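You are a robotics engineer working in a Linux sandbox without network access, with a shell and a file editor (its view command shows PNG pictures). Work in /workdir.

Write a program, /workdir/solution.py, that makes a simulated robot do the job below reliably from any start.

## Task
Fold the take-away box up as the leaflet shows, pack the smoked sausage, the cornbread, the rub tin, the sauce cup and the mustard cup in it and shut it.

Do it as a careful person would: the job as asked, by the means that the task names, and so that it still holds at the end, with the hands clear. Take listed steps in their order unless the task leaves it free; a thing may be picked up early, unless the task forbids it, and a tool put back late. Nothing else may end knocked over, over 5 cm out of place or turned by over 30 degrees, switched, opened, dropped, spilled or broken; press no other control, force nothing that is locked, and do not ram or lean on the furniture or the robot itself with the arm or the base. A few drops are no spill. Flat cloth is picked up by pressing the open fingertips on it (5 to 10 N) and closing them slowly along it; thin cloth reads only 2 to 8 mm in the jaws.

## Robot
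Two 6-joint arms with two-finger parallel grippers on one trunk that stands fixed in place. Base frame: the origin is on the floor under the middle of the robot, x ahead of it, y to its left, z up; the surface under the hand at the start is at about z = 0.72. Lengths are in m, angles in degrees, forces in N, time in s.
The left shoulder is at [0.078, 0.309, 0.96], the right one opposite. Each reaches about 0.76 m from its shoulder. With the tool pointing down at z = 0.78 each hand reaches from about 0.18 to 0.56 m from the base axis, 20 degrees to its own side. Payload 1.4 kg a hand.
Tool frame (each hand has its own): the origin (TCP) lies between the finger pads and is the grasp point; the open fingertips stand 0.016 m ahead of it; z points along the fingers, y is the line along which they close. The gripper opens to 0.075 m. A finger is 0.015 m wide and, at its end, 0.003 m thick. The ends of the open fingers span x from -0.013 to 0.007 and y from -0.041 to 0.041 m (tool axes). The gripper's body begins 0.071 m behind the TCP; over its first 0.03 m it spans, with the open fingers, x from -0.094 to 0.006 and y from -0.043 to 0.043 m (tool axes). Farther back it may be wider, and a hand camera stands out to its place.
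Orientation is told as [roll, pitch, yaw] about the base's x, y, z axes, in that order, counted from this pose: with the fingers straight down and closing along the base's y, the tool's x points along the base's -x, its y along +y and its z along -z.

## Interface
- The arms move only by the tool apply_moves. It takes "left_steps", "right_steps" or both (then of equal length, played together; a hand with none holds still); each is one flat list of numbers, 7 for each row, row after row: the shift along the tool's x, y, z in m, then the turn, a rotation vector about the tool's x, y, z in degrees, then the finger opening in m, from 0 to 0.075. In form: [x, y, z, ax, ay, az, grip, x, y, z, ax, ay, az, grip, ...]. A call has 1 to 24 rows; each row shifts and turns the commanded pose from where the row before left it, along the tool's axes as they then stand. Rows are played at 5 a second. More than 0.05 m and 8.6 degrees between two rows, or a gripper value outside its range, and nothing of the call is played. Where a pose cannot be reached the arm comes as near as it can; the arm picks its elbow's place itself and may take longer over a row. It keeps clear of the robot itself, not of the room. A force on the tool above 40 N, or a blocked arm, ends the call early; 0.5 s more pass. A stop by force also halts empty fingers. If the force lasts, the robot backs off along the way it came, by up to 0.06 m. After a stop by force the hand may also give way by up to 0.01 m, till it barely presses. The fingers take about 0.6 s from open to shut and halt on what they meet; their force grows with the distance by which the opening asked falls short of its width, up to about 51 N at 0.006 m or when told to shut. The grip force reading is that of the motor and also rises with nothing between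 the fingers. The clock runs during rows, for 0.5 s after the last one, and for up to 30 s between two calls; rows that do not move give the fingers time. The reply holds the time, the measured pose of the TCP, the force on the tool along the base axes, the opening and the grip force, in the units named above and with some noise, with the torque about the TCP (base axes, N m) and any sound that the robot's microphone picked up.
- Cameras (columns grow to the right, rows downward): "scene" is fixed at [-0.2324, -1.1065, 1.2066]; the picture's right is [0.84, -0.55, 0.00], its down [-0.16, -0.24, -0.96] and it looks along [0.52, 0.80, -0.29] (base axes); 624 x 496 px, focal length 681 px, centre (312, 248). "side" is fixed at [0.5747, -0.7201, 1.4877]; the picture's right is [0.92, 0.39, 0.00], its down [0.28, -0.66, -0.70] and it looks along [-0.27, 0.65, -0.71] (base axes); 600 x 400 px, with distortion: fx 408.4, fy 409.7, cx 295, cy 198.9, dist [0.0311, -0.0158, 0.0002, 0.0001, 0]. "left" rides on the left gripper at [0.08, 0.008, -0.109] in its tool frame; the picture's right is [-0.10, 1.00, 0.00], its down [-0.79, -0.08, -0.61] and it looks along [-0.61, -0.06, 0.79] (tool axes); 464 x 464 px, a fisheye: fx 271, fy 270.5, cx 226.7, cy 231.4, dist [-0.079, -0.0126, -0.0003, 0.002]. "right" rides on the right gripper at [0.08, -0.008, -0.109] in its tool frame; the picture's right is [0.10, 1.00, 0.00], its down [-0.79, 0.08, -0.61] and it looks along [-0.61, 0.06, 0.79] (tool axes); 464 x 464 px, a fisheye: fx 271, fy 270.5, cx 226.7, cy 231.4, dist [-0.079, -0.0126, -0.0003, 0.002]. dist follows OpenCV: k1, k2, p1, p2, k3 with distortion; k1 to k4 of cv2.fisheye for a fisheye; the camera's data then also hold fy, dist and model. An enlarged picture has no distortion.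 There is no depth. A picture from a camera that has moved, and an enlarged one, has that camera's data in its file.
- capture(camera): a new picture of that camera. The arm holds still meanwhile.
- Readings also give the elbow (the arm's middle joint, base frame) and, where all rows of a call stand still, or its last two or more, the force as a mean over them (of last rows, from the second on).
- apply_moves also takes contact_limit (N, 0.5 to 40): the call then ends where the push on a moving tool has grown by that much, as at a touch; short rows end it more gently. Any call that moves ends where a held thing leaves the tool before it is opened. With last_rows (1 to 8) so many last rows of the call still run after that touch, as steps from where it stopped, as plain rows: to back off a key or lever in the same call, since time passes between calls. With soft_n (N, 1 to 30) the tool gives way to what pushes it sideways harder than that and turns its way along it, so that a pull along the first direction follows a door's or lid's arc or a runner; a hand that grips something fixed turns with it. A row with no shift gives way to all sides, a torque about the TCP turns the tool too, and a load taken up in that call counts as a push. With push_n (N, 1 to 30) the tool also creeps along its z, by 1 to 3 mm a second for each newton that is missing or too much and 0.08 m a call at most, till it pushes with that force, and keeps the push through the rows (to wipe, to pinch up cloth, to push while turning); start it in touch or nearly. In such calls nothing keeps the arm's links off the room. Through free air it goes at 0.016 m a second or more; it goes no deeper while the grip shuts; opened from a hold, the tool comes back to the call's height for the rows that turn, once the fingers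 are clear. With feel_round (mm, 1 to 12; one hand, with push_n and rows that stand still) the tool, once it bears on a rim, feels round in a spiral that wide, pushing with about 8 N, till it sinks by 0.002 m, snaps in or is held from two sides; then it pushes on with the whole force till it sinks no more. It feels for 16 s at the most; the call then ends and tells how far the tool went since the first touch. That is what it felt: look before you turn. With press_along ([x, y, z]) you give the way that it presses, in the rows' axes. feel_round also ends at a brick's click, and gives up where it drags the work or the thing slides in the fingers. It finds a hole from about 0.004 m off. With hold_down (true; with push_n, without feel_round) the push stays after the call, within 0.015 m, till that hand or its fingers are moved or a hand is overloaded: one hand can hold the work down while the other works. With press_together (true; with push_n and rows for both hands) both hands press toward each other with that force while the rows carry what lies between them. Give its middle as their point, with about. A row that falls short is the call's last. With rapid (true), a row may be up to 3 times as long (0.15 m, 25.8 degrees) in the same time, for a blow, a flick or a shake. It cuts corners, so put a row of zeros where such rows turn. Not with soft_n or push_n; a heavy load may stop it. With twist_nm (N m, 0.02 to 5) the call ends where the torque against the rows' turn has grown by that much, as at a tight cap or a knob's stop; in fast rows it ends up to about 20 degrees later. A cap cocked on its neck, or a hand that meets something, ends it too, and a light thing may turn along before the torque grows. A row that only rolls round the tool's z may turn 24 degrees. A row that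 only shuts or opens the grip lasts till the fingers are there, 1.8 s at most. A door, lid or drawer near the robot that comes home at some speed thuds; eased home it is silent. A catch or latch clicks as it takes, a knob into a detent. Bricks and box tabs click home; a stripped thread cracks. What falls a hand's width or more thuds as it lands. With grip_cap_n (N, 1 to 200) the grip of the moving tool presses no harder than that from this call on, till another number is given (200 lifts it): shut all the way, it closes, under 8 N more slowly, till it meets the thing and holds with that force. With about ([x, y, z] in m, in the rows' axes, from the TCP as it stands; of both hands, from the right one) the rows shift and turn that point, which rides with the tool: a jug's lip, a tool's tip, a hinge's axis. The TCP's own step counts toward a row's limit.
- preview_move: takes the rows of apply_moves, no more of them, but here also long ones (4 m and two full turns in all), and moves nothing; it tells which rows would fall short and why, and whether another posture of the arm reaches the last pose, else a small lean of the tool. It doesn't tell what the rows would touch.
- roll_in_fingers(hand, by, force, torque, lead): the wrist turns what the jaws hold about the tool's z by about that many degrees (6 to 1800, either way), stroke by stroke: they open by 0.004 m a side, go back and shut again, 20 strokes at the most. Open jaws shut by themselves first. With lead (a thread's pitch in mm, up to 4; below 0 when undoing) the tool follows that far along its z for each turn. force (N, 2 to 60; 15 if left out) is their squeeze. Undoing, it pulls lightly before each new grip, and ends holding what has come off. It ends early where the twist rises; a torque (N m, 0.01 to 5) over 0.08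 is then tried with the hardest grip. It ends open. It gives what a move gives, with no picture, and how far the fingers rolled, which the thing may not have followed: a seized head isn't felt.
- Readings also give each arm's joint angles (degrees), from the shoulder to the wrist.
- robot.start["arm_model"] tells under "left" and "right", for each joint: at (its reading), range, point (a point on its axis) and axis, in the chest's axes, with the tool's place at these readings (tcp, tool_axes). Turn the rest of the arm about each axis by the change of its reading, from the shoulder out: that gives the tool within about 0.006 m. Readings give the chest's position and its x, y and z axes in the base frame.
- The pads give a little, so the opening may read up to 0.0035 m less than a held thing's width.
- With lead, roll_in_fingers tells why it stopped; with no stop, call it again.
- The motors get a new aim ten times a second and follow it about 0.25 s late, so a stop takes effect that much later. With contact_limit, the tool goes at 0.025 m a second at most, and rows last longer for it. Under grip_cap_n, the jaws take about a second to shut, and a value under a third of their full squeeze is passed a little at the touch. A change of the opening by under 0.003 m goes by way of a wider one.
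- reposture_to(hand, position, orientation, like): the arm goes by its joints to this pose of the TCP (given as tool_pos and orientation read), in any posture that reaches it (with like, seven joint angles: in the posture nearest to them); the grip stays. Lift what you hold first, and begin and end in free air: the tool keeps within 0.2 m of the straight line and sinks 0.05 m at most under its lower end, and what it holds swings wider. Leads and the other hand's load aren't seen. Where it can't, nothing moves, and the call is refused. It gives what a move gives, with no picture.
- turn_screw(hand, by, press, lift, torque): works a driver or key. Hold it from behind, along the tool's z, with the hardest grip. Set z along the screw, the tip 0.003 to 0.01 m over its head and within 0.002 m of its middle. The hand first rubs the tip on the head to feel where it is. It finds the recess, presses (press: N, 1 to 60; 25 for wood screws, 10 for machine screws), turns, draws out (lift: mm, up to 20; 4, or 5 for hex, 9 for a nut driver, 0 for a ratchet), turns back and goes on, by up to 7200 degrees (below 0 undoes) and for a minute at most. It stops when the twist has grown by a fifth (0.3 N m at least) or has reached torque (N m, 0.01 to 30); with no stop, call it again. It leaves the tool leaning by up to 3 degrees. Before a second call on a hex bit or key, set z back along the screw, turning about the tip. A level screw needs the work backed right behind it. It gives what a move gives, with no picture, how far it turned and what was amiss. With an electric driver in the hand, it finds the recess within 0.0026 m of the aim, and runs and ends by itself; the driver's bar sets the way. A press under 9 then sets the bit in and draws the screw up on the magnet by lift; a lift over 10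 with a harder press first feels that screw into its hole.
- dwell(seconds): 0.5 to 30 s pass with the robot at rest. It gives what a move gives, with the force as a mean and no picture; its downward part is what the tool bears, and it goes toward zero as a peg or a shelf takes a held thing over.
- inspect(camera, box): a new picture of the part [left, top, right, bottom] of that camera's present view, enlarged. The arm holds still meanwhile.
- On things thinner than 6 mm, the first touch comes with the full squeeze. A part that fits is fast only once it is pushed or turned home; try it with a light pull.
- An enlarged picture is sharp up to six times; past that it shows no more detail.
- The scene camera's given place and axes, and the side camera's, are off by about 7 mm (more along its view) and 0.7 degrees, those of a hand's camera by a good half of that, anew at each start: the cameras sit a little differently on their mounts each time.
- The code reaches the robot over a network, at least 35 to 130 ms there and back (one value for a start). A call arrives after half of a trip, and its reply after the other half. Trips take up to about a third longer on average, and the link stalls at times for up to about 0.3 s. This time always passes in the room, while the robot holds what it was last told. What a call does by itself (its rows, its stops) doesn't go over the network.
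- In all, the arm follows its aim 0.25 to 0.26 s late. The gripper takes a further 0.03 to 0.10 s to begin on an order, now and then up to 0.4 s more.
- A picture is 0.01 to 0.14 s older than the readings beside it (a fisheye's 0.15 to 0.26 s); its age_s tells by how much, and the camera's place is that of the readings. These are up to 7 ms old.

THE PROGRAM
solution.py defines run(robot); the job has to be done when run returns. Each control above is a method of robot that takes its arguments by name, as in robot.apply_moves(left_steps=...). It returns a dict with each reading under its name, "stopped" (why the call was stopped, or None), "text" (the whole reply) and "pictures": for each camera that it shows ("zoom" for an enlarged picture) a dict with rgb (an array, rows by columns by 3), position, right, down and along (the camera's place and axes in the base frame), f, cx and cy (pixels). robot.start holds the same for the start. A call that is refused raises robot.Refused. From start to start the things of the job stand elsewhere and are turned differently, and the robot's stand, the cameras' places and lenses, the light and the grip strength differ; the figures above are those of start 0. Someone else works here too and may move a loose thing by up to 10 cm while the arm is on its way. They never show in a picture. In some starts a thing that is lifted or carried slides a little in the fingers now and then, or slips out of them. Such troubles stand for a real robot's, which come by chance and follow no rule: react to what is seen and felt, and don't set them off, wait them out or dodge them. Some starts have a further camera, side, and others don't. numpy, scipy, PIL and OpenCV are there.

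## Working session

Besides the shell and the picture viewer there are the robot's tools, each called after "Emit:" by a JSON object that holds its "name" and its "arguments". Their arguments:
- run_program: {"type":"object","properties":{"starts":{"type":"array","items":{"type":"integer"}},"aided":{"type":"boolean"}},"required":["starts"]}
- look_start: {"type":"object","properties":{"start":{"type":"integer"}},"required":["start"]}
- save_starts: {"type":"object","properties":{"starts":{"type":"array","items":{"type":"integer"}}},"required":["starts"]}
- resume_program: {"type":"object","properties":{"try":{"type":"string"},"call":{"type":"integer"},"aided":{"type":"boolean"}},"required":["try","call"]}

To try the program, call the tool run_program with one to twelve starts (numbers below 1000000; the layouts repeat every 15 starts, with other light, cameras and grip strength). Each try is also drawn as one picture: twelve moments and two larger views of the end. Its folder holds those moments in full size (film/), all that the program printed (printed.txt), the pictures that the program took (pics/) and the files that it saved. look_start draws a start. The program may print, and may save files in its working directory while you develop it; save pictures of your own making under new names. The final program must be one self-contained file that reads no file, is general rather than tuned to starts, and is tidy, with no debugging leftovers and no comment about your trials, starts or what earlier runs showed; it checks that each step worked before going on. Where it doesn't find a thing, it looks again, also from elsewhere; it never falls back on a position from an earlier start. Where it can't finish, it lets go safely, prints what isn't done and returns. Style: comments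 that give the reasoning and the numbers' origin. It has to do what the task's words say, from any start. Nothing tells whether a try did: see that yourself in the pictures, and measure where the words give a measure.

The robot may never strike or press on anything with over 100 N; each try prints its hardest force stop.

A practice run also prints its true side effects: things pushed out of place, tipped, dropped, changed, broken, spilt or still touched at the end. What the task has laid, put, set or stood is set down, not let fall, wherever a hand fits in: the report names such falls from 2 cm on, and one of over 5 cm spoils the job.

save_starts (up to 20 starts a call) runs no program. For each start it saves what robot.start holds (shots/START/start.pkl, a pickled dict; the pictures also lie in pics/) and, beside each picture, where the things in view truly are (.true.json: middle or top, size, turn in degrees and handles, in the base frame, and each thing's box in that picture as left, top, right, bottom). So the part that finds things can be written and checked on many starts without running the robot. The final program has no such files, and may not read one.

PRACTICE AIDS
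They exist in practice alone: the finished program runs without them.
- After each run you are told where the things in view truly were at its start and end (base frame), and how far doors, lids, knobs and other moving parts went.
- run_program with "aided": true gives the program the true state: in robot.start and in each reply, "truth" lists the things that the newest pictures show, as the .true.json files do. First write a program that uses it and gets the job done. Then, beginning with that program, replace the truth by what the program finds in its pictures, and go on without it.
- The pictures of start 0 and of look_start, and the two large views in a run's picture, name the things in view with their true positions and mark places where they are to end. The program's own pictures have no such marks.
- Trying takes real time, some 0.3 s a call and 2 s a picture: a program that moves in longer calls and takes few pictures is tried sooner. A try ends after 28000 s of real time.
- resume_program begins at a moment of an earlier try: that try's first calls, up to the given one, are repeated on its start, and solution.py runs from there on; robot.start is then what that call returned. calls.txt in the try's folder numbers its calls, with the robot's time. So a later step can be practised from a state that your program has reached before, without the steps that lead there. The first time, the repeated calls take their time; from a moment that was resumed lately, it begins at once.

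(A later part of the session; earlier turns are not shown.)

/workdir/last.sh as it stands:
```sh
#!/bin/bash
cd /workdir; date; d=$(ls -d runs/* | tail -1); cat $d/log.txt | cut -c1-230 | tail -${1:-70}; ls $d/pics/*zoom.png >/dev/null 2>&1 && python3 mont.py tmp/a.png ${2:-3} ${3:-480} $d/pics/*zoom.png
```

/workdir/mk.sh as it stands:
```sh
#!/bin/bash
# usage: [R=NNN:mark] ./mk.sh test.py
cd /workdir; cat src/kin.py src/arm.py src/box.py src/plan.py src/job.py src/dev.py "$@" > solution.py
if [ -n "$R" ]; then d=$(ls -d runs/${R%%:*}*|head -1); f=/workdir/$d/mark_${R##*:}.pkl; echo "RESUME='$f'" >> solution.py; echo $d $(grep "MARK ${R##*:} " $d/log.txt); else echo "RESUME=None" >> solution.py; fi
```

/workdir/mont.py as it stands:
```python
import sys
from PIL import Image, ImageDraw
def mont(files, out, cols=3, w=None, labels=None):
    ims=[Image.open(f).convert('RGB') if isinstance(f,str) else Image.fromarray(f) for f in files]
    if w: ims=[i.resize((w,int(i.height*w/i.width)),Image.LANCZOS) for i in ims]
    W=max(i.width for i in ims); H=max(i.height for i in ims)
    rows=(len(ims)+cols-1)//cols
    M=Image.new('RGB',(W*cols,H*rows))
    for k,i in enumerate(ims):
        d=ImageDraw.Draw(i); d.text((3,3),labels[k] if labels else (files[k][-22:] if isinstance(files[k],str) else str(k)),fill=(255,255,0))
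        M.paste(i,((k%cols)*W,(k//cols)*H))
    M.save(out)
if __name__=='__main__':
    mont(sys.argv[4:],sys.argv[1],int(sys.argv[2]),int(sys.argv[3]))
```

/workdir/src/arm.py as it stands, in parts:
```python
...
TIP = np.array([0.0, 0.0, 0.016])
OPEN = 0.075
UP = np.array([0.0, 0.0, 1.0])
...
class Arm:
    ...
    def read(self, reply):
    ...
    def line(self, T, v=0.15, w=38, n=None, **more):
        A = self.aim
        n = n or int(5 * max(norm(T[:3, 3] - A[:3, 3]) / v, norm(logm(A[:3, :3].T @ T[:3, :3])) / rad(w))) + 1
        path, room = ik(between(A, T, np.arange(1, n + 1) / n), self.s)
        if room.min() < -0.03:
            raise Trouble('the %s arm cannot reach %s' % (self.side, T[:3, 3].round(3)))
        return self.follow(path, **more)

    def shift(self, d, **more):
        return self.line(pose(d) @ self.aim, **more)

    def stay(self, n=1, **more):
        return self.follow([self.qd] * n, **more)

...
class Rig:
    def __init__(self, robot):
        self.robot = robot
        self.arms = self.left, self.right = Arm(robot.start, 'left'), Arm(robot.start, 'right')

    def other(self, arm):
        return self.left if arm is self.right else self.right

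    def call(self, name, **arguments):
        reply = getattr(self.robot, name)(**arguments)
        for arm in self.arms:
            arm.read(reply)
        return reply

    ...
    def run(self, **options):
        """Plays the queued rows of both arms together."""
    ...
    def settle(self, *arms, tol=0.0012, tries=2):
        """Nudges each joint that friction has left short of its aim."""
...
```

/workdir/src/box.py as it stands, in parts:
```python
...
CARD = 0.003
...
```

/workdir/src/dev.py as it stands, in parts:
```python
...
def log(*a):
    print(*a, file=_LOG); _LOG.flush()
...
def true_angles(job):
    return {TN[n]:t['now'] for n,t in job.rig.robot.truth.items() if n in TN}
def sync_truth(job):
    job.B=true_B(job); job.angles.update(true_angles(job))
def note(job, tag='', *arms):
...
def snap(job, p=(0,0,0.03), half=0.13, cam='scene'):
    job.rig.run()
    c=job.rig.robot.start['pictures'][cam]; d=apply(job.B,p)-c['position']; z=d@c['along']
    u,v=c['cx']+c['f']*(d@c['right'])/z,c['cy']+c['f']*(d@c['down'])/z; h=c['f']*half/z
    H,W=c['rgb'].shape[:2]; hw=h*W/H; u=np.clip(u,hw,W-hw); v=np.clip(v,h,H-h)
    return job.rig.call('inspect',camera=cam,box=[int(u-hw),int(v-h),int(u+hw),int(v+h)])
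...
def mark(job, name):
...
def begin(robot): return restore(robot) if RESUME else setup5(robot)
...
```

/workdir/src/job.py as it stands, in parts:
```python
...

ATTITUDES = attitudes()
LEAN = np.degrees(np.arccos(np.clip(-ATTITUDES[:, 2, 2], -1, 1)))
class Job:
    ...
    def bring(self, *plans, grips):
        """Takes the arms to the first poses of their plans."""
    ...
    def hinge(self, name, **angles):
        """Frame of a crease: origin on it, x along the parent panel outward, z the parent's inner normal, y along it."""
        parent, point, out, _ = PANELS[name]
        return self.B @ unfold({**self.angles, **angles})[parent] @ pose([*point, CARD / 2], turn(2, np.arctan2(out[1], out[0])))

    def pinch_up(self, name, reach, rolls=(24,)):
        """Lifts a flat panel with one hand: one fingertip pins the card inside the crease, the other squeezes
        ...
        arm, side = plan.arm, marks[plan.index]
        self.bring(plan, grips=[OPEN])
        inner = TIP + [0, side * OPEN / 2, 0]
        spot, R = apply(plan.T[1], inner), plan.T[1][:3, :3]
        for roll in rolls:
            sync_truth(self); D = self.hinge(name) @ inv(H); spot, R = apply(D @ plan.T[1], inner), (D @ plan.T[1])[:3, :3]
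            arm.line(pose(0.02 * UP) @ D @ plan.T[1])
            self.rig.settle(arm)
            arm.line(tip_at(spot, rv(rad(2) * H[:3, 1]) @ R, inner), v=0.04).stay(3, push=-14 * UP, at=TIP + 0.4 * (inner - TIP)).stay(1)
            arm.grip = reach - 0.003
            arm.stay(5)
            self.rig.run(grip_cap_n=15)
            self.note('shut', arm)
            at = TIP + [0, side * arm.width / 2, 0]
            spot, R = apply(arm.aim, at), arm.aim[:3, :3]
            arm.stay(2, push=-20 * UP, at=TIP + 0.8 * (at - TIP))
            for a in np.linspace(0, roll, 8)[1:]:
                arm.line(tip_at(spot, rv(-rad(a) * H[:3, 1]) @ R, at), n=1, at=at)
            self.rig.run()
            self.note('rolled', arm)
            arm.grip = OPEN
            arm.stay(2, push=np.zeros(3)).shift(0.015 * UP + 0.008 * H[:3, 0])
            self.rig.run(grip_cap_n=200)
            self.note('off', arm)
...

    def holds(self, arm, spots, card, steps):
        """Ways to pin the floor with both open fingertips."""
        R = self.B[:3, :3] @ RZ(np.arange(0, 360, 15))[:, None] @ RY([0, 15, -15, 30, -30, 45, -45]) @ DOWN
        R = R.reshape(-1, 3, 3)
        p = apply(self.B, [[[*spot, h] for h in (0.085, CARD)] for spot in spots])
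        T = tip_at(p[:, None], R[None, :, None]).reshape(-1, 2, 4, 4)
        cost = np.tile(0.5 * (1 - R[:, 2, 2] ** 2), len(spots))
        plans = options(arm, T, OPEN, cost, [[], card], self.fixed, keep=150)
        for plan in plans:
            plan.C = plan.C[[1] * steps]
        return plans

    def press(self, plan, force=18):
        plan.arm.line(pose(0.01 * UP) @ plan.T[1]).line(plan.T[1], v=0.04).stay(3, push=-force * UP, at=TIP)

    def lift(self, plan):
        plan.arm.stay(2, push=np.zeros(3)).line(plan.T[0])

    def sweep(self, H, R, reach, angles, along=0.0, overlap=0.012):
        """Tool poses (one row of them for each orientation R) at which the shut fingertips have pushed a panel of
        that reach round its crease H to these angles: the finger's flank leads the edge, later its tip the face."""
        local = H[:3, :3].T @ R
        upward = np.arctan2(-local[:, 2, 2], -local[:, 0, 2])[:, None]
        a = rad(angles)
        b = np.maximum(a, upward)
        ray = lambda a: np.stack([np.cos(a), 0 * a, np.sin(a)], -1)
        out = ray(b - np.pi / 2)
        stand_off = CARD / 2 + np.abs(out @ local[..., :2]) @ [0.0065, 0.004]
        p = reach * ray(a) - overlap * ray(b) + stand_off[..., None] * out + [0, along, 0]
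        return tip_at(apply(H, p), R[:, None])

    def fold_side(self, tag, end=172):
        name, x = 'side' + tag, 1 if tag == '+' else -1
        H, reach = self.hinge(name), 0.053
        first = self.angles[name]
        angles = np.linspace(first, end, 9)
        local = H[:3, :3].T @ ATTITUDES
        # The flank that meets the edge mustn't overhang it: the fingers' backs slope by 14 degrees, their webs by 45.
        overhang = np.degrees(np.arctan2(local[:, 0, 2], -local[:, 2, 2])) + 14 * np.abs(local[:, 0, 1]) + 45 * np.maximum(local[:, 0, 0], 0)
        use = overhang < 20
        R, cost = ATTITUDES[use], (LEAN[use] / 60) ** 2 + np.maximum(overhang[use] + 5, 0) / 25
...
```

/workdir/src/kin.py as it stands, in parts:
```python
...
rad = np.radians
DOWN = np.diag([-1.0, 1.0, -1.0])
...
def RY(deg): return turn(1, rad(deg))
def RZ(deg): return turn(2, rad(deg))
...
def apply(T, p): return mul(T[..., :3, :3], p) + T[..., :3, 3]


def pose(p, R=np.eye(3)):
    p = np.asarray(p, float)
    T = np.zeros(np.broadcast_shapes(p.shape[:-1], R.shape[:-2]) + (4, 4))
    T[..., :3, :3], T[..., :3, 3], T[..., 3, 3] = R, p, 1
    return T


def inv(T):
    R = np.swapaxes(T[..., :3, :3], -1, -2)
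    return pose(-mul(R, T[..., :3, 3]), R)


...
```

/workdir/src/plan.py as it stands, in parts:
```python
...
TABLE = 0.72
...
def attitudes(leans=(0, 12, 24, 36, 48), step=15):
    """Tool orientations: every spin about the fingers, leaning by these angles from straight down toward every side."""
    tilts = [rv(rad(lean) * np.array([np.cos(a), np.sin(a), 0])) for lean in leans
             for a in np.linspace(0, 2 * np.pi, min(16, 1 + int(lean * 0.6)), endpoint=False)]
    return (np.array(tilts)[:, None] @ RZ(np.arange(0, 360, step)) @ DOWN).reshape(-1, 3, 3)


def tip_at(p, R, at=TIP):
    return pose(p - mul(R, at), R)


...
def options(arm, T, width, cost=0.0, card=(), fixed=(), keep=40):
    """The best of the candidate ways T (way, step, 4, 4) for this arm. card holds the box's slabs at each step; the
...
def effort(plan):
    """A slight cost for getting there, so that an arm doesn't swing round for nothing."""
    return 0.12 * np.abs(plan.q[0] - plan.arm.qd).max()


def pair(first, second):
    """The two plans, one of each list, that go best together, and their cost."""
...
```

Emit:
{"name": "run_program", "arguments": {"starts": [5], "aided": true}}

```text
start 5: the program ran to its end; ended at 94 s after 51 calls; force stops 0; side effects: none; picture: runs/025_start5/film.png
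truly, at the start (base frame, m): take-away box middle [0.45, -0.016, 0.721], turned -175.0 degrees; smoked sausage middle [0.361, 0.318, 0.739], turned 168.0 degrees; take-away box inside top [0.45, -0.018, 0.723], turned -175.0 degrees; cornbread middle [0.479, 0.293, 0.741], turned 78.0 degrees; rub tin middle [0.501, -0.447, 0.739], turned -97.0 degrees; sauce cup middle [0.332, -0.426, 0.742], turned -97.0 degrees; mustard cup middle [0.416, -0.437, 0.742], turned -97.0 degrees; take-away box right lid wing middle [0.352, -0.255, 0.721], turned to 0.0 degrees (shut 90.0, open 0.0); take-away box lid flap middle [0.478, -0.347, 0.721], turned to 0.0 degrees (shut 90.0, open 0.0); take-away box lid middle [0.469, -0.242, 0.721], turned to 0.0 degrees (shut 90.0, open 0.0); sauce board middle [0.416, -0.437, 0.724], turned -97.0 degrees; take-away box right front ear middle [0.313, 0.087, 0.721], turned to -0.0 degrees (shut 90.0, open 0.0); take-away box right back ear middle [0.332, -0.142, 0.721], turned to 0.0 degrees (shut 90.0, open 0.0); take-away box right side middle [0.322, -0.027, 0.721], turned to 0.0 degrees (shut 90.0, open 0.0); take-away box back wall middle [0.46, -0.132, 0.721], turned to -0.0 degrees (shut 90.0, open 0.0); take-away box left lid wing middle [0.587, -0.235, 0.721], turned to 0.0 degrees (shut 90.0, open 0.0)
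truly, at the end (base frame, m): take-away box middle [0.45, -0.018, 0.721], turned -175.0 degrees; smoked sausage middle [0.361, 0.318, 0.739], turned 168.0 degrees; take-away box inside top [0.45, -0.019, 0.723], turned -175.0 degrees; cornbread middle [0.479, 0.293, 0.741], turned 78.0 degrees; rub tin middle [0.501, -0.447, 0.739], turned -97.0 degrees; sauce cup middle [0.332, -0.426, 0.742], turned -97.0 degrees; mustard cup middle [0.416, -0.437, 0.742], turned -97.0 degrees; take-away box right side middle [0.328, -0.029, 0.738], turned to 38.4 degrees (shut 90.0, open 0.0); take-away box front wall middle [0.439, 0.098, 0.722], turned to 0.2 degrees (shut 90.0, open 0.0); take-away box left side middle [0.577, -0.006, 0.722], turned to 0.1 degrees (shut 90.0, open 0.0); take-away box right back ear middle [0.339, -0.143, 0.738], turned to 0.0 degrees (shut 90.0, open 0.0); take-away box left front ear middle [0.567, 0.109, 0.722], turned to 0.1 degrees (shut 90.0, open 0.0); take-away box wall top middle [0.436, 0.127, 0.722], turned to -0.0 degrees (shut 90.0, open 0.0); take-away box right front ear middle [0.317, 0.086, 0.738], turned to 0.0 degrees (shut 90.0, open 0.0); take-away box inner wall middle [0.434, 0.157, 0.722], turned to -0.0 degrees (shut 90.0, open 0.0); take-away box back wall middle [0.46, -0.133, 0.722], turned to 0.0 degrees (shut 90.0, open 0.0)
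truly, parts that move: take-away box right lid wing turns from 90 (shut) to 0 (open) degrees: 0 at the start, 0 to 0 on the way, 0 at the end; take-away box lid flap turns from 90 (shut) to 0 (open) degrees: 0 at the start, 0 to 0 on the way, 0 at the end; take-away box lid turns from 90 (shut) to 0 (open) degrees: 0 at the start, 0 to 0 on the way, 0 at the end; take-away box right front ear turns from 90 (shut) to 0 (open) degrees: -0 at the start, -0 to -0 on the way, 0 at the end; take-away box right back ear turns from 90 (shut) to 0 (open) degrees: 0 at the start, 0 to 0.1 on the way, 0 at the end; take-away box right side turns from 90 (shut) to 0 (open) degrees: 0 at the start, 0 to 90.1 on the way, 38.4 at the end; take-away box back wall turns from 90 (shut) to 0 (open) degrees: -0 at the start, -0 to 0.1 on the way, 0 at the end; take-away box left lid wing turns from 90 (shut) to 0 (open) degrees: 0 at the start, 0 to 0 on the way, 0 at the end
```

```bash
cd /workdir; ./last.sh
```

```text
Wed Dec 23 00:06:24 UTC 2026
pinch right 0.02911584045159097 1
7 shut | r 98,1,-0/163,1,-3 e 6,2,-2 F 1,1,19 w64 g10 |  | dB 3,1 0
8 rolled | r 101,2,-2/157,2,18 e 7,3,-3 F 1,-1,22 w59 g8 | side+=25 | dB 3,1 0
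9 off | r 108,3,11/178,3,38 e 12,3,-2 F -2,-2,-0 w75 g0 | side+=7 | dB 3,1 0
13 shut | r 100,2,-0/162,2,-3 e 7,1,-2 F 1,-1,20 w62 g12 |  | dB 3,-0 0
14 rolled | r 110,0,-2/155,1,20 e 8,0,-5 F 2,-1,21 w51 g4 | side+=34 | dB 0,0 0
15 off | r 113,4,13/179,3,48 e 14,3,2 F -3,-2,-0 w75 g0 | side+=14 | dB 0,0 0
MARK pinched+ 17
side + right 0.8718448436525269 0.42464320350464285 0.033493649053890295 [[0.94, -0.13, -0.3], [-0.32, -0.24, -0.91]]
22 ready | r 168,3,3 e 3,3,-2 F 5,3,5 w0 g37 l -60,-29,-2/12,-49,-1 e 11,6,-5 F 1,-3,22 w75 g0 |  | dB 0,0 0
24 a29 f3.2 | r 158,-0,10 e 7,0,-4 F 4,0,-2 w0 g38 | side+=21 | dB -1,0 0
25 a52 f4.8 | r 149,2,24 e 11,2,-5 F 7,-0,-3 w0 g37 | side+=38 | dB -1,0 0
26 a74 f5.6 | r 141,3,32 e 19,4,-7 F 11,2,4 w0 g37 | side+=51 | dB -3,1 0
27 a90 f6.6 | r 109,1,44 e -1,3,2 F 6,2,-1 w0 g37 | side+=90 | dB -3,1 0
27 end 90 | r 109,1,44 e -1,3,2 F 6,2,-1 w0 g37 l -59,-30,-2/13,-50,-2 e 9,7,-5 F 1,-2,22 w75 g0 |  | dB -3,1 0
29 back | r 161,4,3 e 4,5,-2 F 0,1,3 w0 g38 | side+=44 | dB -3,1 0
30 dwell | r 160,4,3 e 4,5,-2 F 1,1,4 w0 g38 |  | dB -3,1 0
31 a59 f3.6 | r 128,-2,34 e -5,-0,0 F 2,-1,-3 w0 g37 | side+=68 | dB -3,1 0
32 a82 f5.6 | r 109,-3,45 e -7,-2,3 F 5,1,-2 w0 g38 | side+=90 | dB -3,1 0
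33 a104 f9.4 | r 55,-10,67 e -44,-9,25 F 2,2,1 w0 g38 | side+=51 | dB -3,1 0
34 a127 f11.3 | r 51,-0,44 e -33,1,7 F 2,1,1 w0 g38 |  | dB -3,1 0
35 end 135 | r 52,2,33 e -27,3,-1 F 2,1,0 w0 g38 l -60,-30,-2/12,-50,-1 e 8,6,-5 F 0,-2,21 w75 g0 |  | dB -3,1 0
37 back | r 141,-1,25 e -6,1,3 F -1,1,2 w0 g38 | side+=28 | dB -3,1 0
38 dwell | r 141,-1,25 e -6,-0,3 F -1,1,2 w0 g37 |  | dB -3,1 0
39 a43 f2.6 | r 134,-4,27 e -11,-2,2 F 1,-1,-1 w0 g38 | side+=36 | dB -3,1 0
40 a65 f4.3 | r 105,-7,46 e -23,-6,10 F 1,-1,-2 w0 g38 | side+=38 | dB -3,1 0
41 a88 f6.4 | r 72,-16,67 e -40,-15,25 F 2,2,0 w0 g38 |  | dB -3,1 0
42 a110 f9.9 | r 52,-7,61 e -43,-6,20 F 1,1,0 w0 g38 |  | dB -3,1 0
43 a133 f11.8 | r 53,2,34 e -26,3,-1 F 3,1,0 w0 g38 |  | dB -3,1 0
44 a155 f13.6 | r 70,12,4 e 1,13,-18 F 2,0,5 w0 g37 |  | dB -3,1 0
45 a175 f15.2 | r 71,12,1 e 8,13,-8 F 3,2,19 w0 g37 |  | dB -3,1 0
45 end 175 | r 71,12,1 e 8,13,-8 F 3,2,19 w0 g37 l -59,-30,-3/13,-50,-2 e 9,7,-5 F 0,-1,20 w75 g0 |  | dB -3,1 0
47 dwell | r 72,12,1 e 8,13,-8 F 3,1,20 w0 g38 |  | dB -3,1 0
48 back | r 123,-0,38 e -4,1,1 F -2,-1,-1 w0 g37 |  | dB -3,1 0
49 dwell | r 123,-1,38 e -4,1,1 F -2,-1,-1 w0 g38 |  | dB -3,1 0
51 done | |  | dB -3,1 0
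MARK side+ 51
```

```bash
cd /workdir
cat > t10.py <<'E'
def main(robot):
    job,rig,L,R=begin(robot)
    tag='+'; name='side+'
    H,stroke,hold,along=job.fold_side(tag); arm=stroke.arm; Rr=stroke.T[0][:3,:3]
    def ang(): return true_angles(job)[name]
    for extra,dw in ((2,30),(7,3),(7,30)):
        a0=ang()
        A=np.linspace(a0,90,9)
        T=job.sweep(H,Rr[None],.053,A,along,overlap=.022)[0]
        T[:,2,3]+=np.maximum(0,.724-apply(T,TIP)[:,2])
        def force(a):
            d=H[:3,:3]@[np.cos(rad(a)),0,np.sin(rad(a))]
            return np.cross(d,H[:3,1])*(2+a/25)
        for i,(a,t) in enumerate(zip(A,T)): arm.line(t,n=1+(i==0),push=force(a))
        rig.run(); job.note('at90 %.2f'%ang(),arm)
        arm.stay(3,push=force(90)-extra*H[:3,0]); rig.run(); job.note('hard %.2f'%ang(),arm,hold.arm)
        rig.call('dwell',seconds=dw); job.note('dwell %.2f'%ang(),arm)
        for f in (4,3,2,1,0,-1):
            arm.stay(2,push=-f*H[:3,0]); rig.run(); job.note('f%d %.2f'%(f,ang()),arm)
        arm.line(pose(.07*H[:3,0])@T[-1],push=np.zeros(3)); rig.run(); job.note('off %.2f'%ang(),arm)
        rig.call('dwell',seconds=10); job.note('dwell %.2f'%ang(),arm)
E
R=025:pinched+ ./mk.sh t10.py
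```

```text
runs/025_start5 MARK pinched+ 17
```

Emit:
{"name": "resume_program", "arguments": {"try": "025_start5", "call": 17, "aided": true}}

```text
start 5: the program ran to its end; ended at 178 s after 38 calls; force stops 0; side effects: sampler is still touched; picture: runs/026_start5/film.png
truly, at the start (base frame, m): take-away box middle [0.45, -0.016, 0.721], turned -175.0 degrees; smoked sausage middle [0.361, 0.318, 0.739], turned 168.0 degrees; take-away box inside top [0.45, -0.018, 0.723], turned -175.0 degrees; cornbread middle [0.479, 0.293, 0.741], turned 78.0 degrees; rub tin middle [0.501, -0.447, 0.739], turned -97.0 degrees; sauce cup middle [0.332, -0.426, 0.742], turned -97.0 degrees; mustard cup middle [0.416, -0.437, 0.742], turned -97.0 degrees; take-away box right lid wing middle [0.352, -0.255, 0.721], turned to 0.0 degrees (shut 90.0, open 0.0); take-away box lid flap middle [0.478, -0.347, 0.721], turned to 0.0 degrees (shut 90.0, open 0.0); take-away box lid middle [0.469, -0.242, 0.721], turned to 0.0 degrees (shut 90.0, open 0.0); sauce board middle [0.416, -0.437, 0.724], turned -97.0 degrees; take-away box right front ear middle [0.313, 0.087, 0.721], turned to -0.0 degrees (shut 90.0, open 0.0); take-away box right back ear middle [0.332, -0.142, 0.721], turned to 0.0 degrees (shut 90.0, open 0.0); take-away box right side middle [0.322, -0.027, 0.721], turned to 0.0 degrees (shut 90.0, open 0.0); take-away box back wall middle [0.46, -0.132, 0.721], turned to -0.0 degrees (shut 90.0, open 0.0); take-away box left lid wing middle [0.587, -0.235, 0.721], turned to 0.0 degrees (shut 90.0, open 0.0)
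truly, at the end (base frame, m): take-away box middle [0.466, -0.014, 0.721], turned -172.0 degrees; smoked sausage middle [0.361, 0.318, 0.739], turned 168.0 degrees; take-away box inside top [0.466, -0.016, 0.723], turned -172.0 degrees; cornbread middle [0.479, 0.293, 0.741], turned 78.0 degrees; rub tin middle [0.501, -0.447, 0.739], turned -97.0 degrees; sauce cup middle [0.332, -0.426, 0.742], turned -97.0 degrees; mustard cup middle [0.416, -0.437, 0.742], turned -97.0 degrees; take-away box right side middle [0.345, -0.031, 0.738], turned to 38.3 degrees (shut 90.0, open 0.0); take-away box front wall middle [0.45, 0.1, 0.722], turned to 0.1 degrees (shut 90.0, open 0.0); take-away box left side middle [0.593, 0.003, 0.722], turned to 0.3 degrees (shut 90.0, open 0.0); take-away box wall top middle [0.446, 0.13, 0.722], turned to -0.0 degrees (shut 90.0, open 0.0); take-away box left front ear middle [0.577, 0.117, 0.722], turned to 0.2 degrees (shut 90.0, open 0.0); take-away box right front ear middle [0.329, 0.083, 0.738], turned to 0.0 degrees (shut 90.0, open 0.0); take-away box inner wall middle [0.442, 0.159, 0.722], turned to -0.0 degrees (shut 90.0, open 0.0); take-away box right back ear middle [0.361, -0.145, 0.738], turned to 0.0 degrees (shut 90.0, open 0.0); take-away box back wall middle [0.482, -0.129, 0.721], turned to 0.0 degrees (shut 90.0, open 0.0)
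truly, parts that move: take-away box right lid wing turns from 90 (shut) to 0 (open) degrees: 0 at the start, 0 to 0 on the way, 0 at the end; take-away box lid flap turns from 90 (shut) to 0 (open) degrees: 0 at the start, 0 to 0 on the way, 0 at the end; take-away box lid turns from 90 (shut) to 0 (open) degrees: 0 at the start, 0 to 0 on the way, 0 at the end; take-away box right front ear turns from 90 (shut) to 0 (open) degrees: -0 at the start, -0 to -0 on the way, 0 at the end; take-away box right back ear turns from 90 (shut) to 0 (open) degrees: 0 at the start, 0 to 0.1 on the way, 0 at the end; take-away box right side turns from 90 (shut) to 0 (open) degrees: 0 at the start, 0 to 51.1 on the way, 38.3 at the end; take-away box back wall turns from 90 (shut) to 0 (open) degrees: -0 at the start, -0 to 0.1 on the way, 0 at the end; take-away box left lid wing turns from 90 (shut) to 0 (open) degrees: 0 at the start, 0 to 0 on the way, 0 at the end
```

```bash
cd /workdir; ./last.sh
```

```text
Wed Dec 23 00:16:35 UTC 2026
side + right 0.8718448436525269 0.42464320350464285 0.033493649053890295 [[0.94, -0.13, -0.3], [-0.32, -0.24, -0.91]]
22 ready | r 166,2,4 e 1,2,-1 F 0,0,2 w0 g38 l -59,-29,-3/13,-49,-2 e 12,6,-5 F 2,-2,22 w75 g0 |  | dB 0,0 0
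23 at90 36.80 | r 149,6,24 e 35,8,-9 F 13,1,4 w0 g37 | side+=37 | dB -7,1 1
24 hard 38.40 | r 148,6,25 e 33,9,-7 F 15,3,5 w0 g38 l -59,-30,-3/13,-50,-2 e 5,5,-6 F -2,-1,20 w75 g0 | side+=38 | dB -8,1 1
25 dwell 40.40 | r 147,8,26 e 30,10,-7 F 14,3,6 w0 g38 | side+=40 | dB -10,-0 1
26 f4 40.30 | r 148,7,26 e 31,9,-7 F 10,2,5 w0 g38 |  | dB -10,-0 1
27 f3 40.30 | r 148,6,26 e 31,8,-7 F 10,1,5 w0 g37 |  | dB -10,-0 1
28 f2 39.60 | r 149,7,25 e 32,9,-7 F 10,2,5 w0 g38 |  | dB -10,-0 1
29 f1 39.20 | r 150,6,25 e 32,8,-7 F 7,1,3 w0 g38 | side+=39 | dB -10,-0 1
30 f0 36.50 | r 151,6,23 e 34,8,-10 F 7,-1,3 w0 g38 | side+=36 | dB -10,-0 1
31 f-1 36.20 | r 152,6,23 e 34,8,-10 F 5,0,2 w0 g38 |  | dB -10,-0 1
32 off 20.80 | r 191,-0,31 e 4,3,-2 F -0,-1,-1 w0 g38 | side+=21 | dB -10,-0 1
33 dwell 20.80 | r 190,-0,31 e 3,3,-1 F -2,-1,-2 w0 g38 |  | dB -10,-0 1
34 at90 36.90 | r 148,-6,28 e 31,-4,-4 F 13,1,6 w0 g37 | side+=37 | dB -10,-0 1
35 hard 42.10 | r 143,-5,32 e 20,-1,-0 F 19,3,9 w0 g38 l -58,-31,-3/14,-50,-2 e -1,3,-5 F -5,-2,20 w74 g0 | side+=42 | dB -16,-1 2
36 dwell 42.90 | r 144,-7,32 e 20,-1,-0 F 19,3,9 w0 g38 |  | dB -17,-1 3
37 f4 39.30 | r 148,-9,30 e 24,-3,-3 F 11,-0,7 w0 g37 | side+=39 | dB -17,-1 3
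38 f3 38.30 | r 149,-9,29 e 25,-3,-4 F 11,-0,5 w0 g38 | side+=38 | dB -17,-1 3
39 f2 38.00 | r 150,-9,28 e 26,-3,-4 F 9,0,4 w0 g37 |  | dB -17,-1 3
40 f1 36.70 | r 151,-10,27 e 27,-4,-5 F 7,-1,4 w0 g37 | side+=37 | dB -17,-1 3
41 f0 36.30 | r 151,-10,27 e 27,-4,-5 F 5,-1,3 w0 g38 |  | dB -17,-1 3
42 f-1 35.70 | r 152,-10,27 e 28,-4,-6 F 6,-1,2 w0 g37 | side+=36 | dB -17,-1 3
43 off 22.20 | r 197,-8,32 e 3,1,-1 F -1,-2,-2 w0 g38 | side+=22 | dB -17,-1 3
44 dwell 22.10 | r 196,-9,33 e 2,1,0 F -1,-1,-1 w0 g38 |  | dB -17,-1 3
45 at90 40.70 | r 147,-9,30 e 23,-3,-2 F 12,0,5 w0 g37 | side+=41 | dB -17,-1 3
46 hard 43.60 | r 143,-8,33 e 19,-2,1 F 19,2,10 w0 g38 l -58,-31,-3/14,-51,-3 e -2,2,-6 F -5,-1,19 w75 g0 | side+=44 | dB -17,-1 3
47 dwell 51.10 | r 57,-24,76 e -71,-18,44 F 0,0,0 w0 g38 | side+=51 | dB -20,-1 3
48 f4 51.10 | r 82,-16,58 e -45,-10,25 F -0,1,0 w0 g37 |  | dB -20,-1 3
49 f3 51.10 | r 91,-14,52 e -36,-8,19 F -1,1,1 w0 g38 |  | dB -20,-1 3
50 f2 51.10 | r 97,-10,47 e -30,-4,15 F 0,0,1 w0 g38 |  | dB -20,-1 3
51 f1 51.10 | r 103,-9,45 e -24,-4,13 F -0,0,1 w0 g37 |  | dB -20,-1 3
52 f0 51.10 | r 109,-7,42 e -18,-2,9 F 0,0,-0 w0 g38 |  | dB -20,-1 3
53 f-1 51.10 | r 117,-4,37 e -10,1,5 F 0,-0,1 w0 g37 |  | dB -20,-1 3
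54 off 38.20 | r 201,-5,29 e 5,4,-3 F -1,-2,-1 w0 g38 | side+=38 | dB -19,-1 3
55 dwell 38.30 | r 199,-7,30 e 3,2,-2 F -2,-2,-1 w0 g38 |  | dB -19,-1 3
```

```bash
cd /workdir
cat > t10.py <<'E'
def main(robot):
    job,rig,L,R=begin(robot)
    tag='+'; name='side+'
    H,stroke,hold,along=job.fold_side(tag); arm=stroke.arm; Rr=stroke.T[0][:3,:3]
    def ang(): return true_angles(job)[name]
    for dw in (5,15,30):
        a0=ang(); t0=time.time()
        A=np.linspace(a0,90,9)
        T=job.sweep(H,Rr[None],.053,A,along,overlap=.012)[0]
        T[:,2,3]+=np.maximum(0,.724-apply(T,TIP)[:,2])
        def force(a):
            up=rad(np.interp(a,[20,60,90],[35,25,0]))
            return H[:3,:3]@[-np.cos(up),0,np.sin(up)]*np.interp(a,[a0,a0+20,90],[2,5,6.5])
        arm.line(pose(.005*H[:3,0])@T[0])
        for i,(a,t) in enumerate(zip(A,T)): arm.line(t,n=1,push=force(a))
        rig.run(); job.note('at90 %.2f'%ang(),arm)
        rig.call('dwell',seconds=dw); job.note('dwell %.2f'%ang(),arm)
        for f in (3,1,-1):
            arm.stay(1,push=-f*H[:3,0]); rig.run(); job.note('f%d %.2f'%(f,ang()),arm)
        arm.line(pose(.07*H[:3,0])@T[-1],push=np.zeros(3)); rig.run(); job.note('off %.2f'%ang(),arm)
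        rig.call('dwell',seconds=3); job.note('dwell %.2f'%ang(),arm); log(rig.robot.last['t'],time.time()-t0)
    rig.call('dwell',seconds=15); job.note('dwell %.2f'%ang(),arm)
E
R=025:pinched+ ./mk.sh t10.py
```

```text
runs/025_start5 MARK pinched+ 17
```

Emit:
{"name": "resume_program", "arguments": {"try": "025_start5", "call": 17, "aided": true}}

```text
start 5: the program ran to its end; ended at 146 s after 27 calls; force stops 0; side effects: sampler is still touched; picture: runs/027_start5/film.png
truly, at the start (base frame, m): take-away box middle [0.45, -0.016, 0.721], turned -175.0 degrees; smoked sausage middle [0.361, 0.318, 0.739], turned 168.0 degrees; take-away box inside top [0.45, -0.018, 0.723], turned -175.0 degrees; cornbread middle [0.479, 0.293, 0.741], turned 78.0 degrees; rub tin middle [0.501, -0.447, 0.739], turned -97.0 degrees; sauce cup middle [0.332, -0.426, 0.742], turned -97.0 degrees; mustard cup middle [0.416, -0.437, 0.742], turned -97.0 degrees; take-away box right lid wing middle [0.352, -0.255, 0.721], turned to 0.0 degrees (shut 90.0, open 0.0); take-away box lid flap middle [0.478, -0.347, 0.721], turned to 0.0 degrees (shut 90.0, open 0.0); take-away box lid middle [0.469, -0.242, 0.721], turned to 0.0 degrees (shut 90.0, open 0.0); sauce board middle [0.416, -0.437, 0.724], turned -97.0 degrees; take-away box right front ear middle [0.313, 0.087, 0.721], turned to -0.0 degrees (shut 90.0, open 0.0); take-away box right back ear middle [0.332, -0.142, 0.721], turned to 0.0 degrees (shut 90.0, open 0.0); take-away box right side middle [0.322, -0.027, 0.721], turned to 0.0 degrees (shut 90.0, open 0.0); take-away box back wall middle [0.46, -0.132, 0.721], turned to -0.0 degrees (shut 90.0, open 0.0); take-away box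 left lid wing middle [0.587, -0.235, 0.721], turned to 0.0 degrees (shut 90.0, open 0.0)
truly, at the end (base frame, m): take-away box middle [0.45, -0.017, 0.721], turned -175.0 degrees; smoked sausage middle [0.361, 0.318, 0.739], turned 168.0 degrees; take-away box inside top [0.45, -0.019, 0.723], turned -175.0 degrees; cornbread middle [0.479, 0.293, 0.741], turned 78.0 degrees; rub tin middle [0.501, -0.447, 0.739], turned -97.0 degrees; sauce cup middle [0.332, -0.426, 0.742], turned -97.0 degrees; mustard cup middle [0.416, -0.437, 0.742], turned -97.0 degrees; take-away box right side middle [0.329, -0.027, 0.74], turned to 42.8 degrees (shut 90.0, open 0.0); take-away box front wall middle [0.44, 0.098, 0.722], turned to 0.0 degrees (shut 90.0, open 0.0); take-away box left side middle [0.577, -0.006, 0.722], turned to 0.2 degrees (shut 90.0, open 0.0); take-away box wall top middle [0.437, 0.128, 0.722], turned to -0.0 degrees (shut 90.0, open 0.0); take-away box left front ear middle [0.568, 0.108, 0.722], turned to 0.1 degrees (shut 90.0, open 0.0); take-away box right back ear middle [0.339, -0.142, 0.74], turned to 0.0 degrees (shut 90.0, open 0.0); take-away box right front ear middle [0.32, 0.087, 0.74], turned to 0.0 degrees (shut 90.0, open 0.0); take-away box inner wall middle [0.435, 0.157, 0.722], turned to -0.0 degrees (shut 90.0, open 0.0); take-away box back wall middle [0.459, -0.132, 0.721], turned to 0.0 degrees (shut 90.0, open 0.0)
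truly, parts that move: take-away box right lid wing turns from 90 (shut) to 0 (open) degrees: 0 at the start, 0 to 0 on the way, 0 at the end; take-away box lid flap turns from 90 (shut) to 0 (open) degrees: 0 at the start, 0 to 0 on the way, 0 at the end; take-away box lid turns from 90 (shut) to 0 (open) degrees: 0 at the start, 0 to 0 on the way, 0 at the end; take-away box right front ear turns from 90 (shut) to 0 (open) degrees: -0 at the start, -0 to -0 on the way, 0 at the end; take-away box right back ear turns from 90 (shut) to 0 (open) degrees: 0 at the start, 0 to 0.1 on the way, 0 at the end; take-away box right side turns from 90 (shut) to 0 (open) degrees: 0 at the start, 0 to 95.1 on the way, 42.8 at the end; take-away box back wall turns from 90 (shut) to 0 (open) degrees: -0 at the start, -0 to 0.1 on the way, 0 at the end; take-away box left lid wing turns from 90 (shut) to 0 (open) degrees: 0 at the start, 0 to 0 on the way, 0 at the end
```

```bash
cd /workdir; ./last.sh
```

```text
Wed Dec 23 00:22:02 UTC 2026
side + right 0.8718448436525269 0.42464320350464285 0.033493649053890295 [[0.94, -0.13, -0.3], [-0.32, -0.24, -0.91]]
22 ready | r 161,-2,6 e -4,-2,2 F 2,1,2 w0 g38 l -61,-30,-2/11,-50,-1 e 10,5,-5 F 2,-2,22 w75 g0 |  | dB 0,0 0
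23 at90 92.10 | r 106,-2,47 e -3,-1,4 F 5,2,-0 w0 g38 | side+=92 | dB -2,0 0
24 dwell 94.90 | r 104,-2,48 e -5,-1,5 F 6,2,0 w0 g38 | side+=95 | dB -2,0 0
25 f3 95.10 | r 104,-2,47 e -5,-2,4 F 4,2,2 w0 g38 |  | dB -2,0 0
26 f1 94.80 | r 105,-2,47 e -4,-2,4 F 3,1,1 w0 g38 |  | dB -2,0 0
27 f-1 87.60 | r 112,-2,45 e 3,-2,2 F 2,-1,1 w0 g37 | side+=88 | dB -2,0 0
28 off 53.80 | r 185,3,41 e 4,3,-1 F -1,-1,-1 w0 g37 | side+=54 | dB -3,0 0
29 dwell 53.80 | r 182,2,43 e 2,2,0 F -1,-1,-1 w0 g38 |  | dB -3,0 0
64.3 32.37018966674805
30 at90 59.90 | r 80,-11,62 e -30,-11,20 F 1,1,0 w0 g38 | side+=60 | dB -3,0 0
31 dwell 55.10 | r 76,-12,64 e -34,-12,22 F 2,1,1 w0 g38 | side+=55 | dB -3,0 0
32 f3 55.10 | r 77,-11,63 e -33,-11,21 F -1,-0,1 w0 g37 |  | dB -3,0 0
33 f1 55.10 | r 86,-6,57 e -24,-6,15 F -0,-1,1 w0 g38 |  | dB -3,0 0
34 f-1 55.10 | r 99,-1,49 e -11,-1,7 F -0,1,-0 w0 g38 |  | dB -3,0 0
35 off 42.50 | r 185,-0,41 e 5,-0,-1 F -1,-1,-2 w0 g38 | side+=42 | dB -3,0 0
36 dwell 42.50 | r 184,-1,42 e 4,-1,-1 F -1,-1,-2 w0 g37 |  | dB -3,0 0
89.7 52.10268545150757
37 at90 56.50 | r 75,-11,64 e -35,-11,21 F 1,1,2 w0 g37 | side+=56 | dB -3,0 0
38 dwell 55.40 | r 73,-13,65 e -37,-12,22 F 1,2,0 w0 g38 | side+=55 | dB -3,0 0
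39 f3 55.40 | r 76,-10,63 e -34,-9,20 F -0,0,1 w0 g37 |  | dB -3,0 0
40 f1 55.40 | r 85,-5,55 e -25,-4,13 F -1,1,2 w0 g37 |  | dB -3,0 0
41 f-1 55.40 | r 99,-0,48 e -11,-0,5 F -1,0,2 w0 g38 |  | dB -3,0 0
42 off 42.80 | r 183,2,40 e 3,2,-3 F -1,-2,-1 w0 g37 | side+=43 | dB -3,0 0
43 dwell 42.80 | r 183,1,40 e 2,1,-3 F -0,-2,-1 w0 g38 |  | dB -3,0 0
130.2 81.03334450721741
44 dwell 42.80 | r 183,1,40 e 3,1,-2 F -2,-1,-1 w0 g37 |  | dB -3,0 0
```

```bash
cd /workdir
ls tmp/*.png | head -40; grep -l zoom runs/00[1-6]*/pics/* 2>/dev/null | head; ls runs/00[1-4]*/pics | head -60
```

```text
tmp/a.png
tmp/mosaic.png
tmp/scene.png
tmp/side.png
runs/002_start0/pics:
000_left.json
000_left.png
000_right.json
000_right.png
000_scene.json
000_scene.png
000_side.json
000_side.png
001_zoom.json
001_zoom.png
002_zoom.json
002_zoom.png
003_zoom.json
003_zoom.png
004_zoom.json
004_zoom.png
005_zoom.json
005_zoom.png
006_zoom.json
006_zoom.png
007_zoom.json
007_zoom.png
008_zoom.json
008_zoom.png
009_zoom.json
009_zoom.png

runs/003_start1/pics:
000_left.json
000_left.png
000_right.json
000_right.png
000_scene.json
000_scene.png
000_side.json
000_side.png
013_right.json
013_right.png

runs/004_start1/pics:
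000_left.json
000_left.png
000_right.json
000_right.png
000_scene.json
000_scene.png
000_side.json
000_side.png

runs/004_start5/pics:
000_left.json
000_left.png
000_right.json
000_right.png
000_scene.json
000_scene.png
000_side.json
000_side.png
```

View /workdir/runs/002_start0/pics/001_zoom.png

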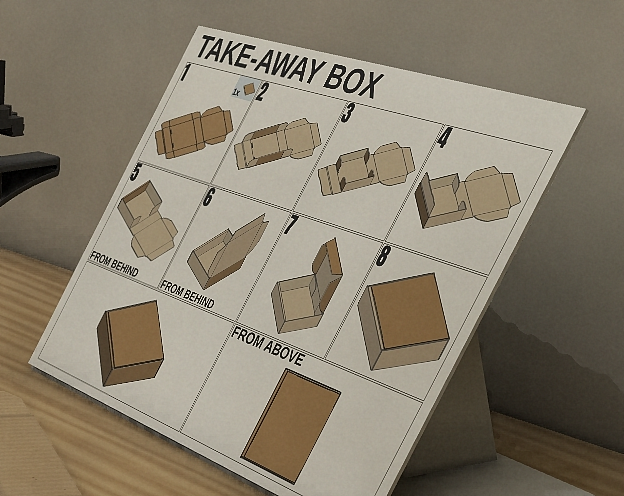

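```bash
cd /workdir
python3 - <<'E'
s=open('/workdir/src/job.py').read()
i=s.index('    def holds(self'); 
s=s[:i]+'''    def holds(self, arm, spots, card, steps):
        """Ways to pin the flat card with both open fingertips."""
        R = self.B[:3, :3] @ RZ(np.arange(0, 360, 15))[:, None] @ RY([0, 15, -15, 30, -30, 45, -45]) @ DOWN
        R = R.reshape(-1, 3, 3)
        p = apply(self.B, [[[*spot, h] for h in (0.085, CARD)] for spot in spots])
        T = tip_at(p[:, None], R[None, :, None]).reshape(-1, 2, 4, 4)
        cost = np.tile(0.5 * (1 - R[:, 2, 2] ** 2), len(spots))
        plans = options(arm, T, OPEN, cost, [[], card], self.fixed, keep=150)
        for plan in plans:
            plan.C = plan.C[[1] * steps]
        return plans

    def press(self, plan, force=15):
        plan.arm.line(pose(0.01 * UP) @ plan.T[1]).line(plan.T[1], v=0.04).stay(3, push=-force * UP, at=TIP)

    def lift(self, plan):
        plan.arm.stay(2, push=np.zeros(3)).line(plan.T[0])

    def sweep(self, H, R, reach, angles, along=0.0, overlap=0.013):
        """Tool poses (one row of them for each orientation R) at which the shut fingertips have pushed a panel of
        that reach round its crease H to these angles: the finger's flank leads the edge, later its tip the face."""
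        local = H[:3, :3].T @ R
        upward = np.arctan2(-local[:, 2, 2], -local[:, 0, 2])[:, None]
        a = rad(angles)
        b = np.maximum(a, upward)
        ray = lambda a: np.stack([np.cos(a), 0 * a, np.sin(a)], -1)
        out = ray(b - np.pi / 2)
        stand_off = CARD / 2 + np.abs(out @ local[..., :2]) @ [0.0065, 0.004]
        p = reach * ray(a) - overlap * ray(b) + stand_off[..., None] * out + [0, along, 0]
        T = tip_at(apply(H, p), R[:, None])
        T[..., 2, 3] += np.maximum(0, TABLE + 0.003 + np.abs(T[..., 2, :2]) @ [0.0065, 0.003] - apply(T, TIP)[..., 2])
        return T

    def fold(self, name, reach, length, spots, want, end=142, alongs=(0, 0.035, -0.035)):
        """Pushes a panel, whose edge is off the table, round its crease and holds it there till it keeps the angle wanted."""
        H, first = self.hinge(name), self.angles[name]
        angles = np.linspace(first, end, 7)
        local = H[:3, :3].T @ ATTITUDES
        # The flank that meets the edge mustn't overhang it: the fingers' backs slope by 14 degrees, their webs by 45.
        overhang = np.degrees(np.arctan2(local[:, 0, 2], -local[:, 2, 2])) + 14 * np.abs(local[:, 0, 1]) + 45 * np.maximum(local[:, 0, 0], 0)
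        use = overhang < 20
        R, cost = ATTITUDES[use], (LEAN[use] / 60) ** 2 + np.maximum(overhang[use] + 5, 0) / 25
        card = [self.card(**{name: a}) for a in (first, first, *angles)]
        best = (np.inf,)
        for arm in self.rig.arms:
            strokes = []
            for along in alongs:
                T = self.sweep(H, R, reach, angles, along)
                ready = pose(0.01 * H[:3, 0]) @ T[:, :1]
                T = np.concatenate([pose(0.075 * UP) @ ready, ready, T], 1)
                strokes += options(arm, T, 0.0, cost + abs(along - alongs[0]) * 8, card, self.fixed, keep=25)
            holds = self.holds(self.rig.other(arm), spots, card[-1] + card[0], 9)
            best = min(best, pair(strokes, holds), key=lambda b: b[0])
        cost, stroke, hold = best
        log('fold', name, stroke.arm.side, np.round([cost, stroke.cost, hold.cost], 2), (H[:3, :3].T @ stroke.T[0][:3, :3]).T[1:].round(2).tolist())
        self.bring(hold, stroke, grips=[OPEN, 0.0])
        arm, R = stroke.arm, stroke.T[0][:3, :3]
        along = apply(inv(H) @ stroke.T[2], TIP)[1]
        self.press(hold)
        arm.line(pose(0.012 * UP) @ stroke.T[1]).line(stroke.T[1], v=0.04)
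        self.rig.settle(arm)
        self.note('ready', arm, hold.arm)

        def force(a, kept):
            need = CREASE * length * (a - kept) / (reach - 0.013 * (a > 90))
            up = min(90 - a, np.interp(a, [20, 60, 90], [35, 25, 0]))
            return H[:3, :3] @ [-np.cos(rad(up)), 0, np.sin(rad(up))] * (1.5 + need / max(np.sin(rad(a + up)), 0.7))

        def felt():
            A = np.arange(60, 181.0)
            tips = apply(inv(H) @ self.sweep(H, R[None], reach, A)[0], TIP)
            tip = apply(inv(H) @ arm.T, TIP)
            return np.interp(np.arctan2(tip[2], tip[0]) % (2 * np.pi), np.arctan2(tips[:, 2], tips[:, 0]), A), np.hypot(tip[0], tip[2])

        A = np.linspace(first, end, 15)
        for i, (a, T) in enumerate(zip(A, self.sweep(H, R[None], reach, A, along)[0])):
            arm.line(T, n=1, push=force(a, max(first, 0.5 * (a - 12))))
        self.rig.run()
        self.note('end felt %.0f r%.3f' % felt(), arm, hold.arm)
        kept, aim, t0 = 0.5 * (felt()[0] - 12), end, self.rig.t - 1
        for _ in range(6):
            a = felt()[0]
            kept += (0.75 * (a - 12) - kept) * (1 - np.exp((t0 - self.rig.t) / 8))
            t0 = self.rig.t
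            if kept > want - 2:
                break
            wait = 8 * np.log((0.75 * (a - 12) - kept) / max(0.75 * (a - 12) - want, 1e-3))
            if wait > 10:
                aim += np.clip(end - a, 3, 15)
                arm.line(self.sweep(H, R[None], reach, [aim], along)[0, 0], n=2, push=force(aim, kept))
                self.rig.run()
            else:
                self.rig.call('dwell', seconds=float(np.clip(wait - 0.7, 0.5, 4)))
            self.note('kept %.0f felt %.0f r%.3f' % (kept, *felt()), arm)
        A = np.linspace(aim, want - 25, 6)[1:]
        for a, T in zip(A, self.sweep(H, R[None], reach, A, along)[0]):
            arm.line(T, n=1, push=force(a, want) * np.clip((a - want) / 60, 0, 0.6))
        arm.shift(0.05 * UP + 0.01 * H[:3, 0])
        self.rig.run()
        self.lift(hold)
        self.rig.run()
        self.note('folded (kept %.0f)' % kept)

    def drag(self, name, goal):
        """Takes the box by a standing wall to the pose goal on the table."""
        D = goal @ inv(self.B)
        H = self.hinge(name)
        H = H @ pose([0, 0, 0], RY(-self.angles[name]))
        R = (H[:3, :3] @ RZ([0, 15, -15, 30, -30, 45, -45])[:, None] @ RY(-90) @ RZ([90, -90])).reshape(-1, 3, 3)
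        T = tip_at(apply(H, [0.028, 0, 0]), R)[:, None]
        T = np.concatenate([pose(0.06 * UP) @ T, T, D @ T, pose(0.06 * UP) @ D @ T], 1)
        plans = [p for arm in self.rig.arms for p in options(arm, T, 0.04, 1 - R[:, 2, 2] ** 2, [[], self.card([name]), [], []], self.fixed)]
        plan = min(plans, key=lambda p: p.cost + effort(p))
        arm = plan.arm
        log('drag', arm.side, plan.cost)
        self.bring(plan, grips=[0.04])
        arm.line(plan.T[1], v=0.1)
        self.rig.settle(arm)
        arm.stay(1, grip=0.0).line(pose(0.002 * UP) @ plan.T[2], v=0.08, w=15)
        self.rig.settle(arm)
        self.note('slid', arm)
        arm.stay(1, grip=0.04).line(plan.T[3])
        self.rig.run()
        self.B = goal
'''
s=s.replace("ATTITUDES = attitudes()","CREASE = 0.0233\nATTITUDES = attitudes()")
s=s.replace("""            arm.grip = reach - 0.003
""","""            arm.grip = reach - 0.008
""").replace("arm.stay(2, push=-20 * UP, at=TIP + 0.8 * (at - TIP))","arm.stay(2, push=-16 * UP, at=TIP + 0.8 * (at - TIP))").replace("grip_cap_n=15","grip_cap_n=12").replace("push=-14 * UP","push=-13 * UP")
open('/workdir/src/job.py','w').write(s)
s=open('/workdir/src/arm.py').read()
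s=s.replace("""        reply = getattr(self.robot, name)(**arguments)
""","""        reply = getattr(self.robot, name)(**arguments)
        self.t = reply.get('t', self.t)
""").replace("        self.robot = robot\n        self.arms","        self.robot, self.t = robot, 0.0\n        self.arms")
open('/workdir/src/arm.py','w').write(s)
E
cat > t11.py <<'E'
def main(robot):
    job,rig,L,R=begin(robot)
    job.fold('side+',.053,.171,[(-d,y) for d in (0,.035) for y in (-.045,0,.045)],84); sync_truth(job); mark(job,'a')
    job.drag('side+',pose([-.09,0,0])@job.B); snap(job); job.note('B'); sync_truth(job); mark(job,'b')
    job.pinch_up('side-',0.053,(20,26)); sync_truth(job); mark(job,'c')
    job.fold('side-',.053,.171,[(d,y) for d in (0,.035) for y in (-.045,0,.045)],84); snap(job); sync_truth(job); mark(job,'d')
E
R=025:pinched+ ./mk.sh t11.py
```

```text
runs/025_start5 MARK pinched+ 17
```

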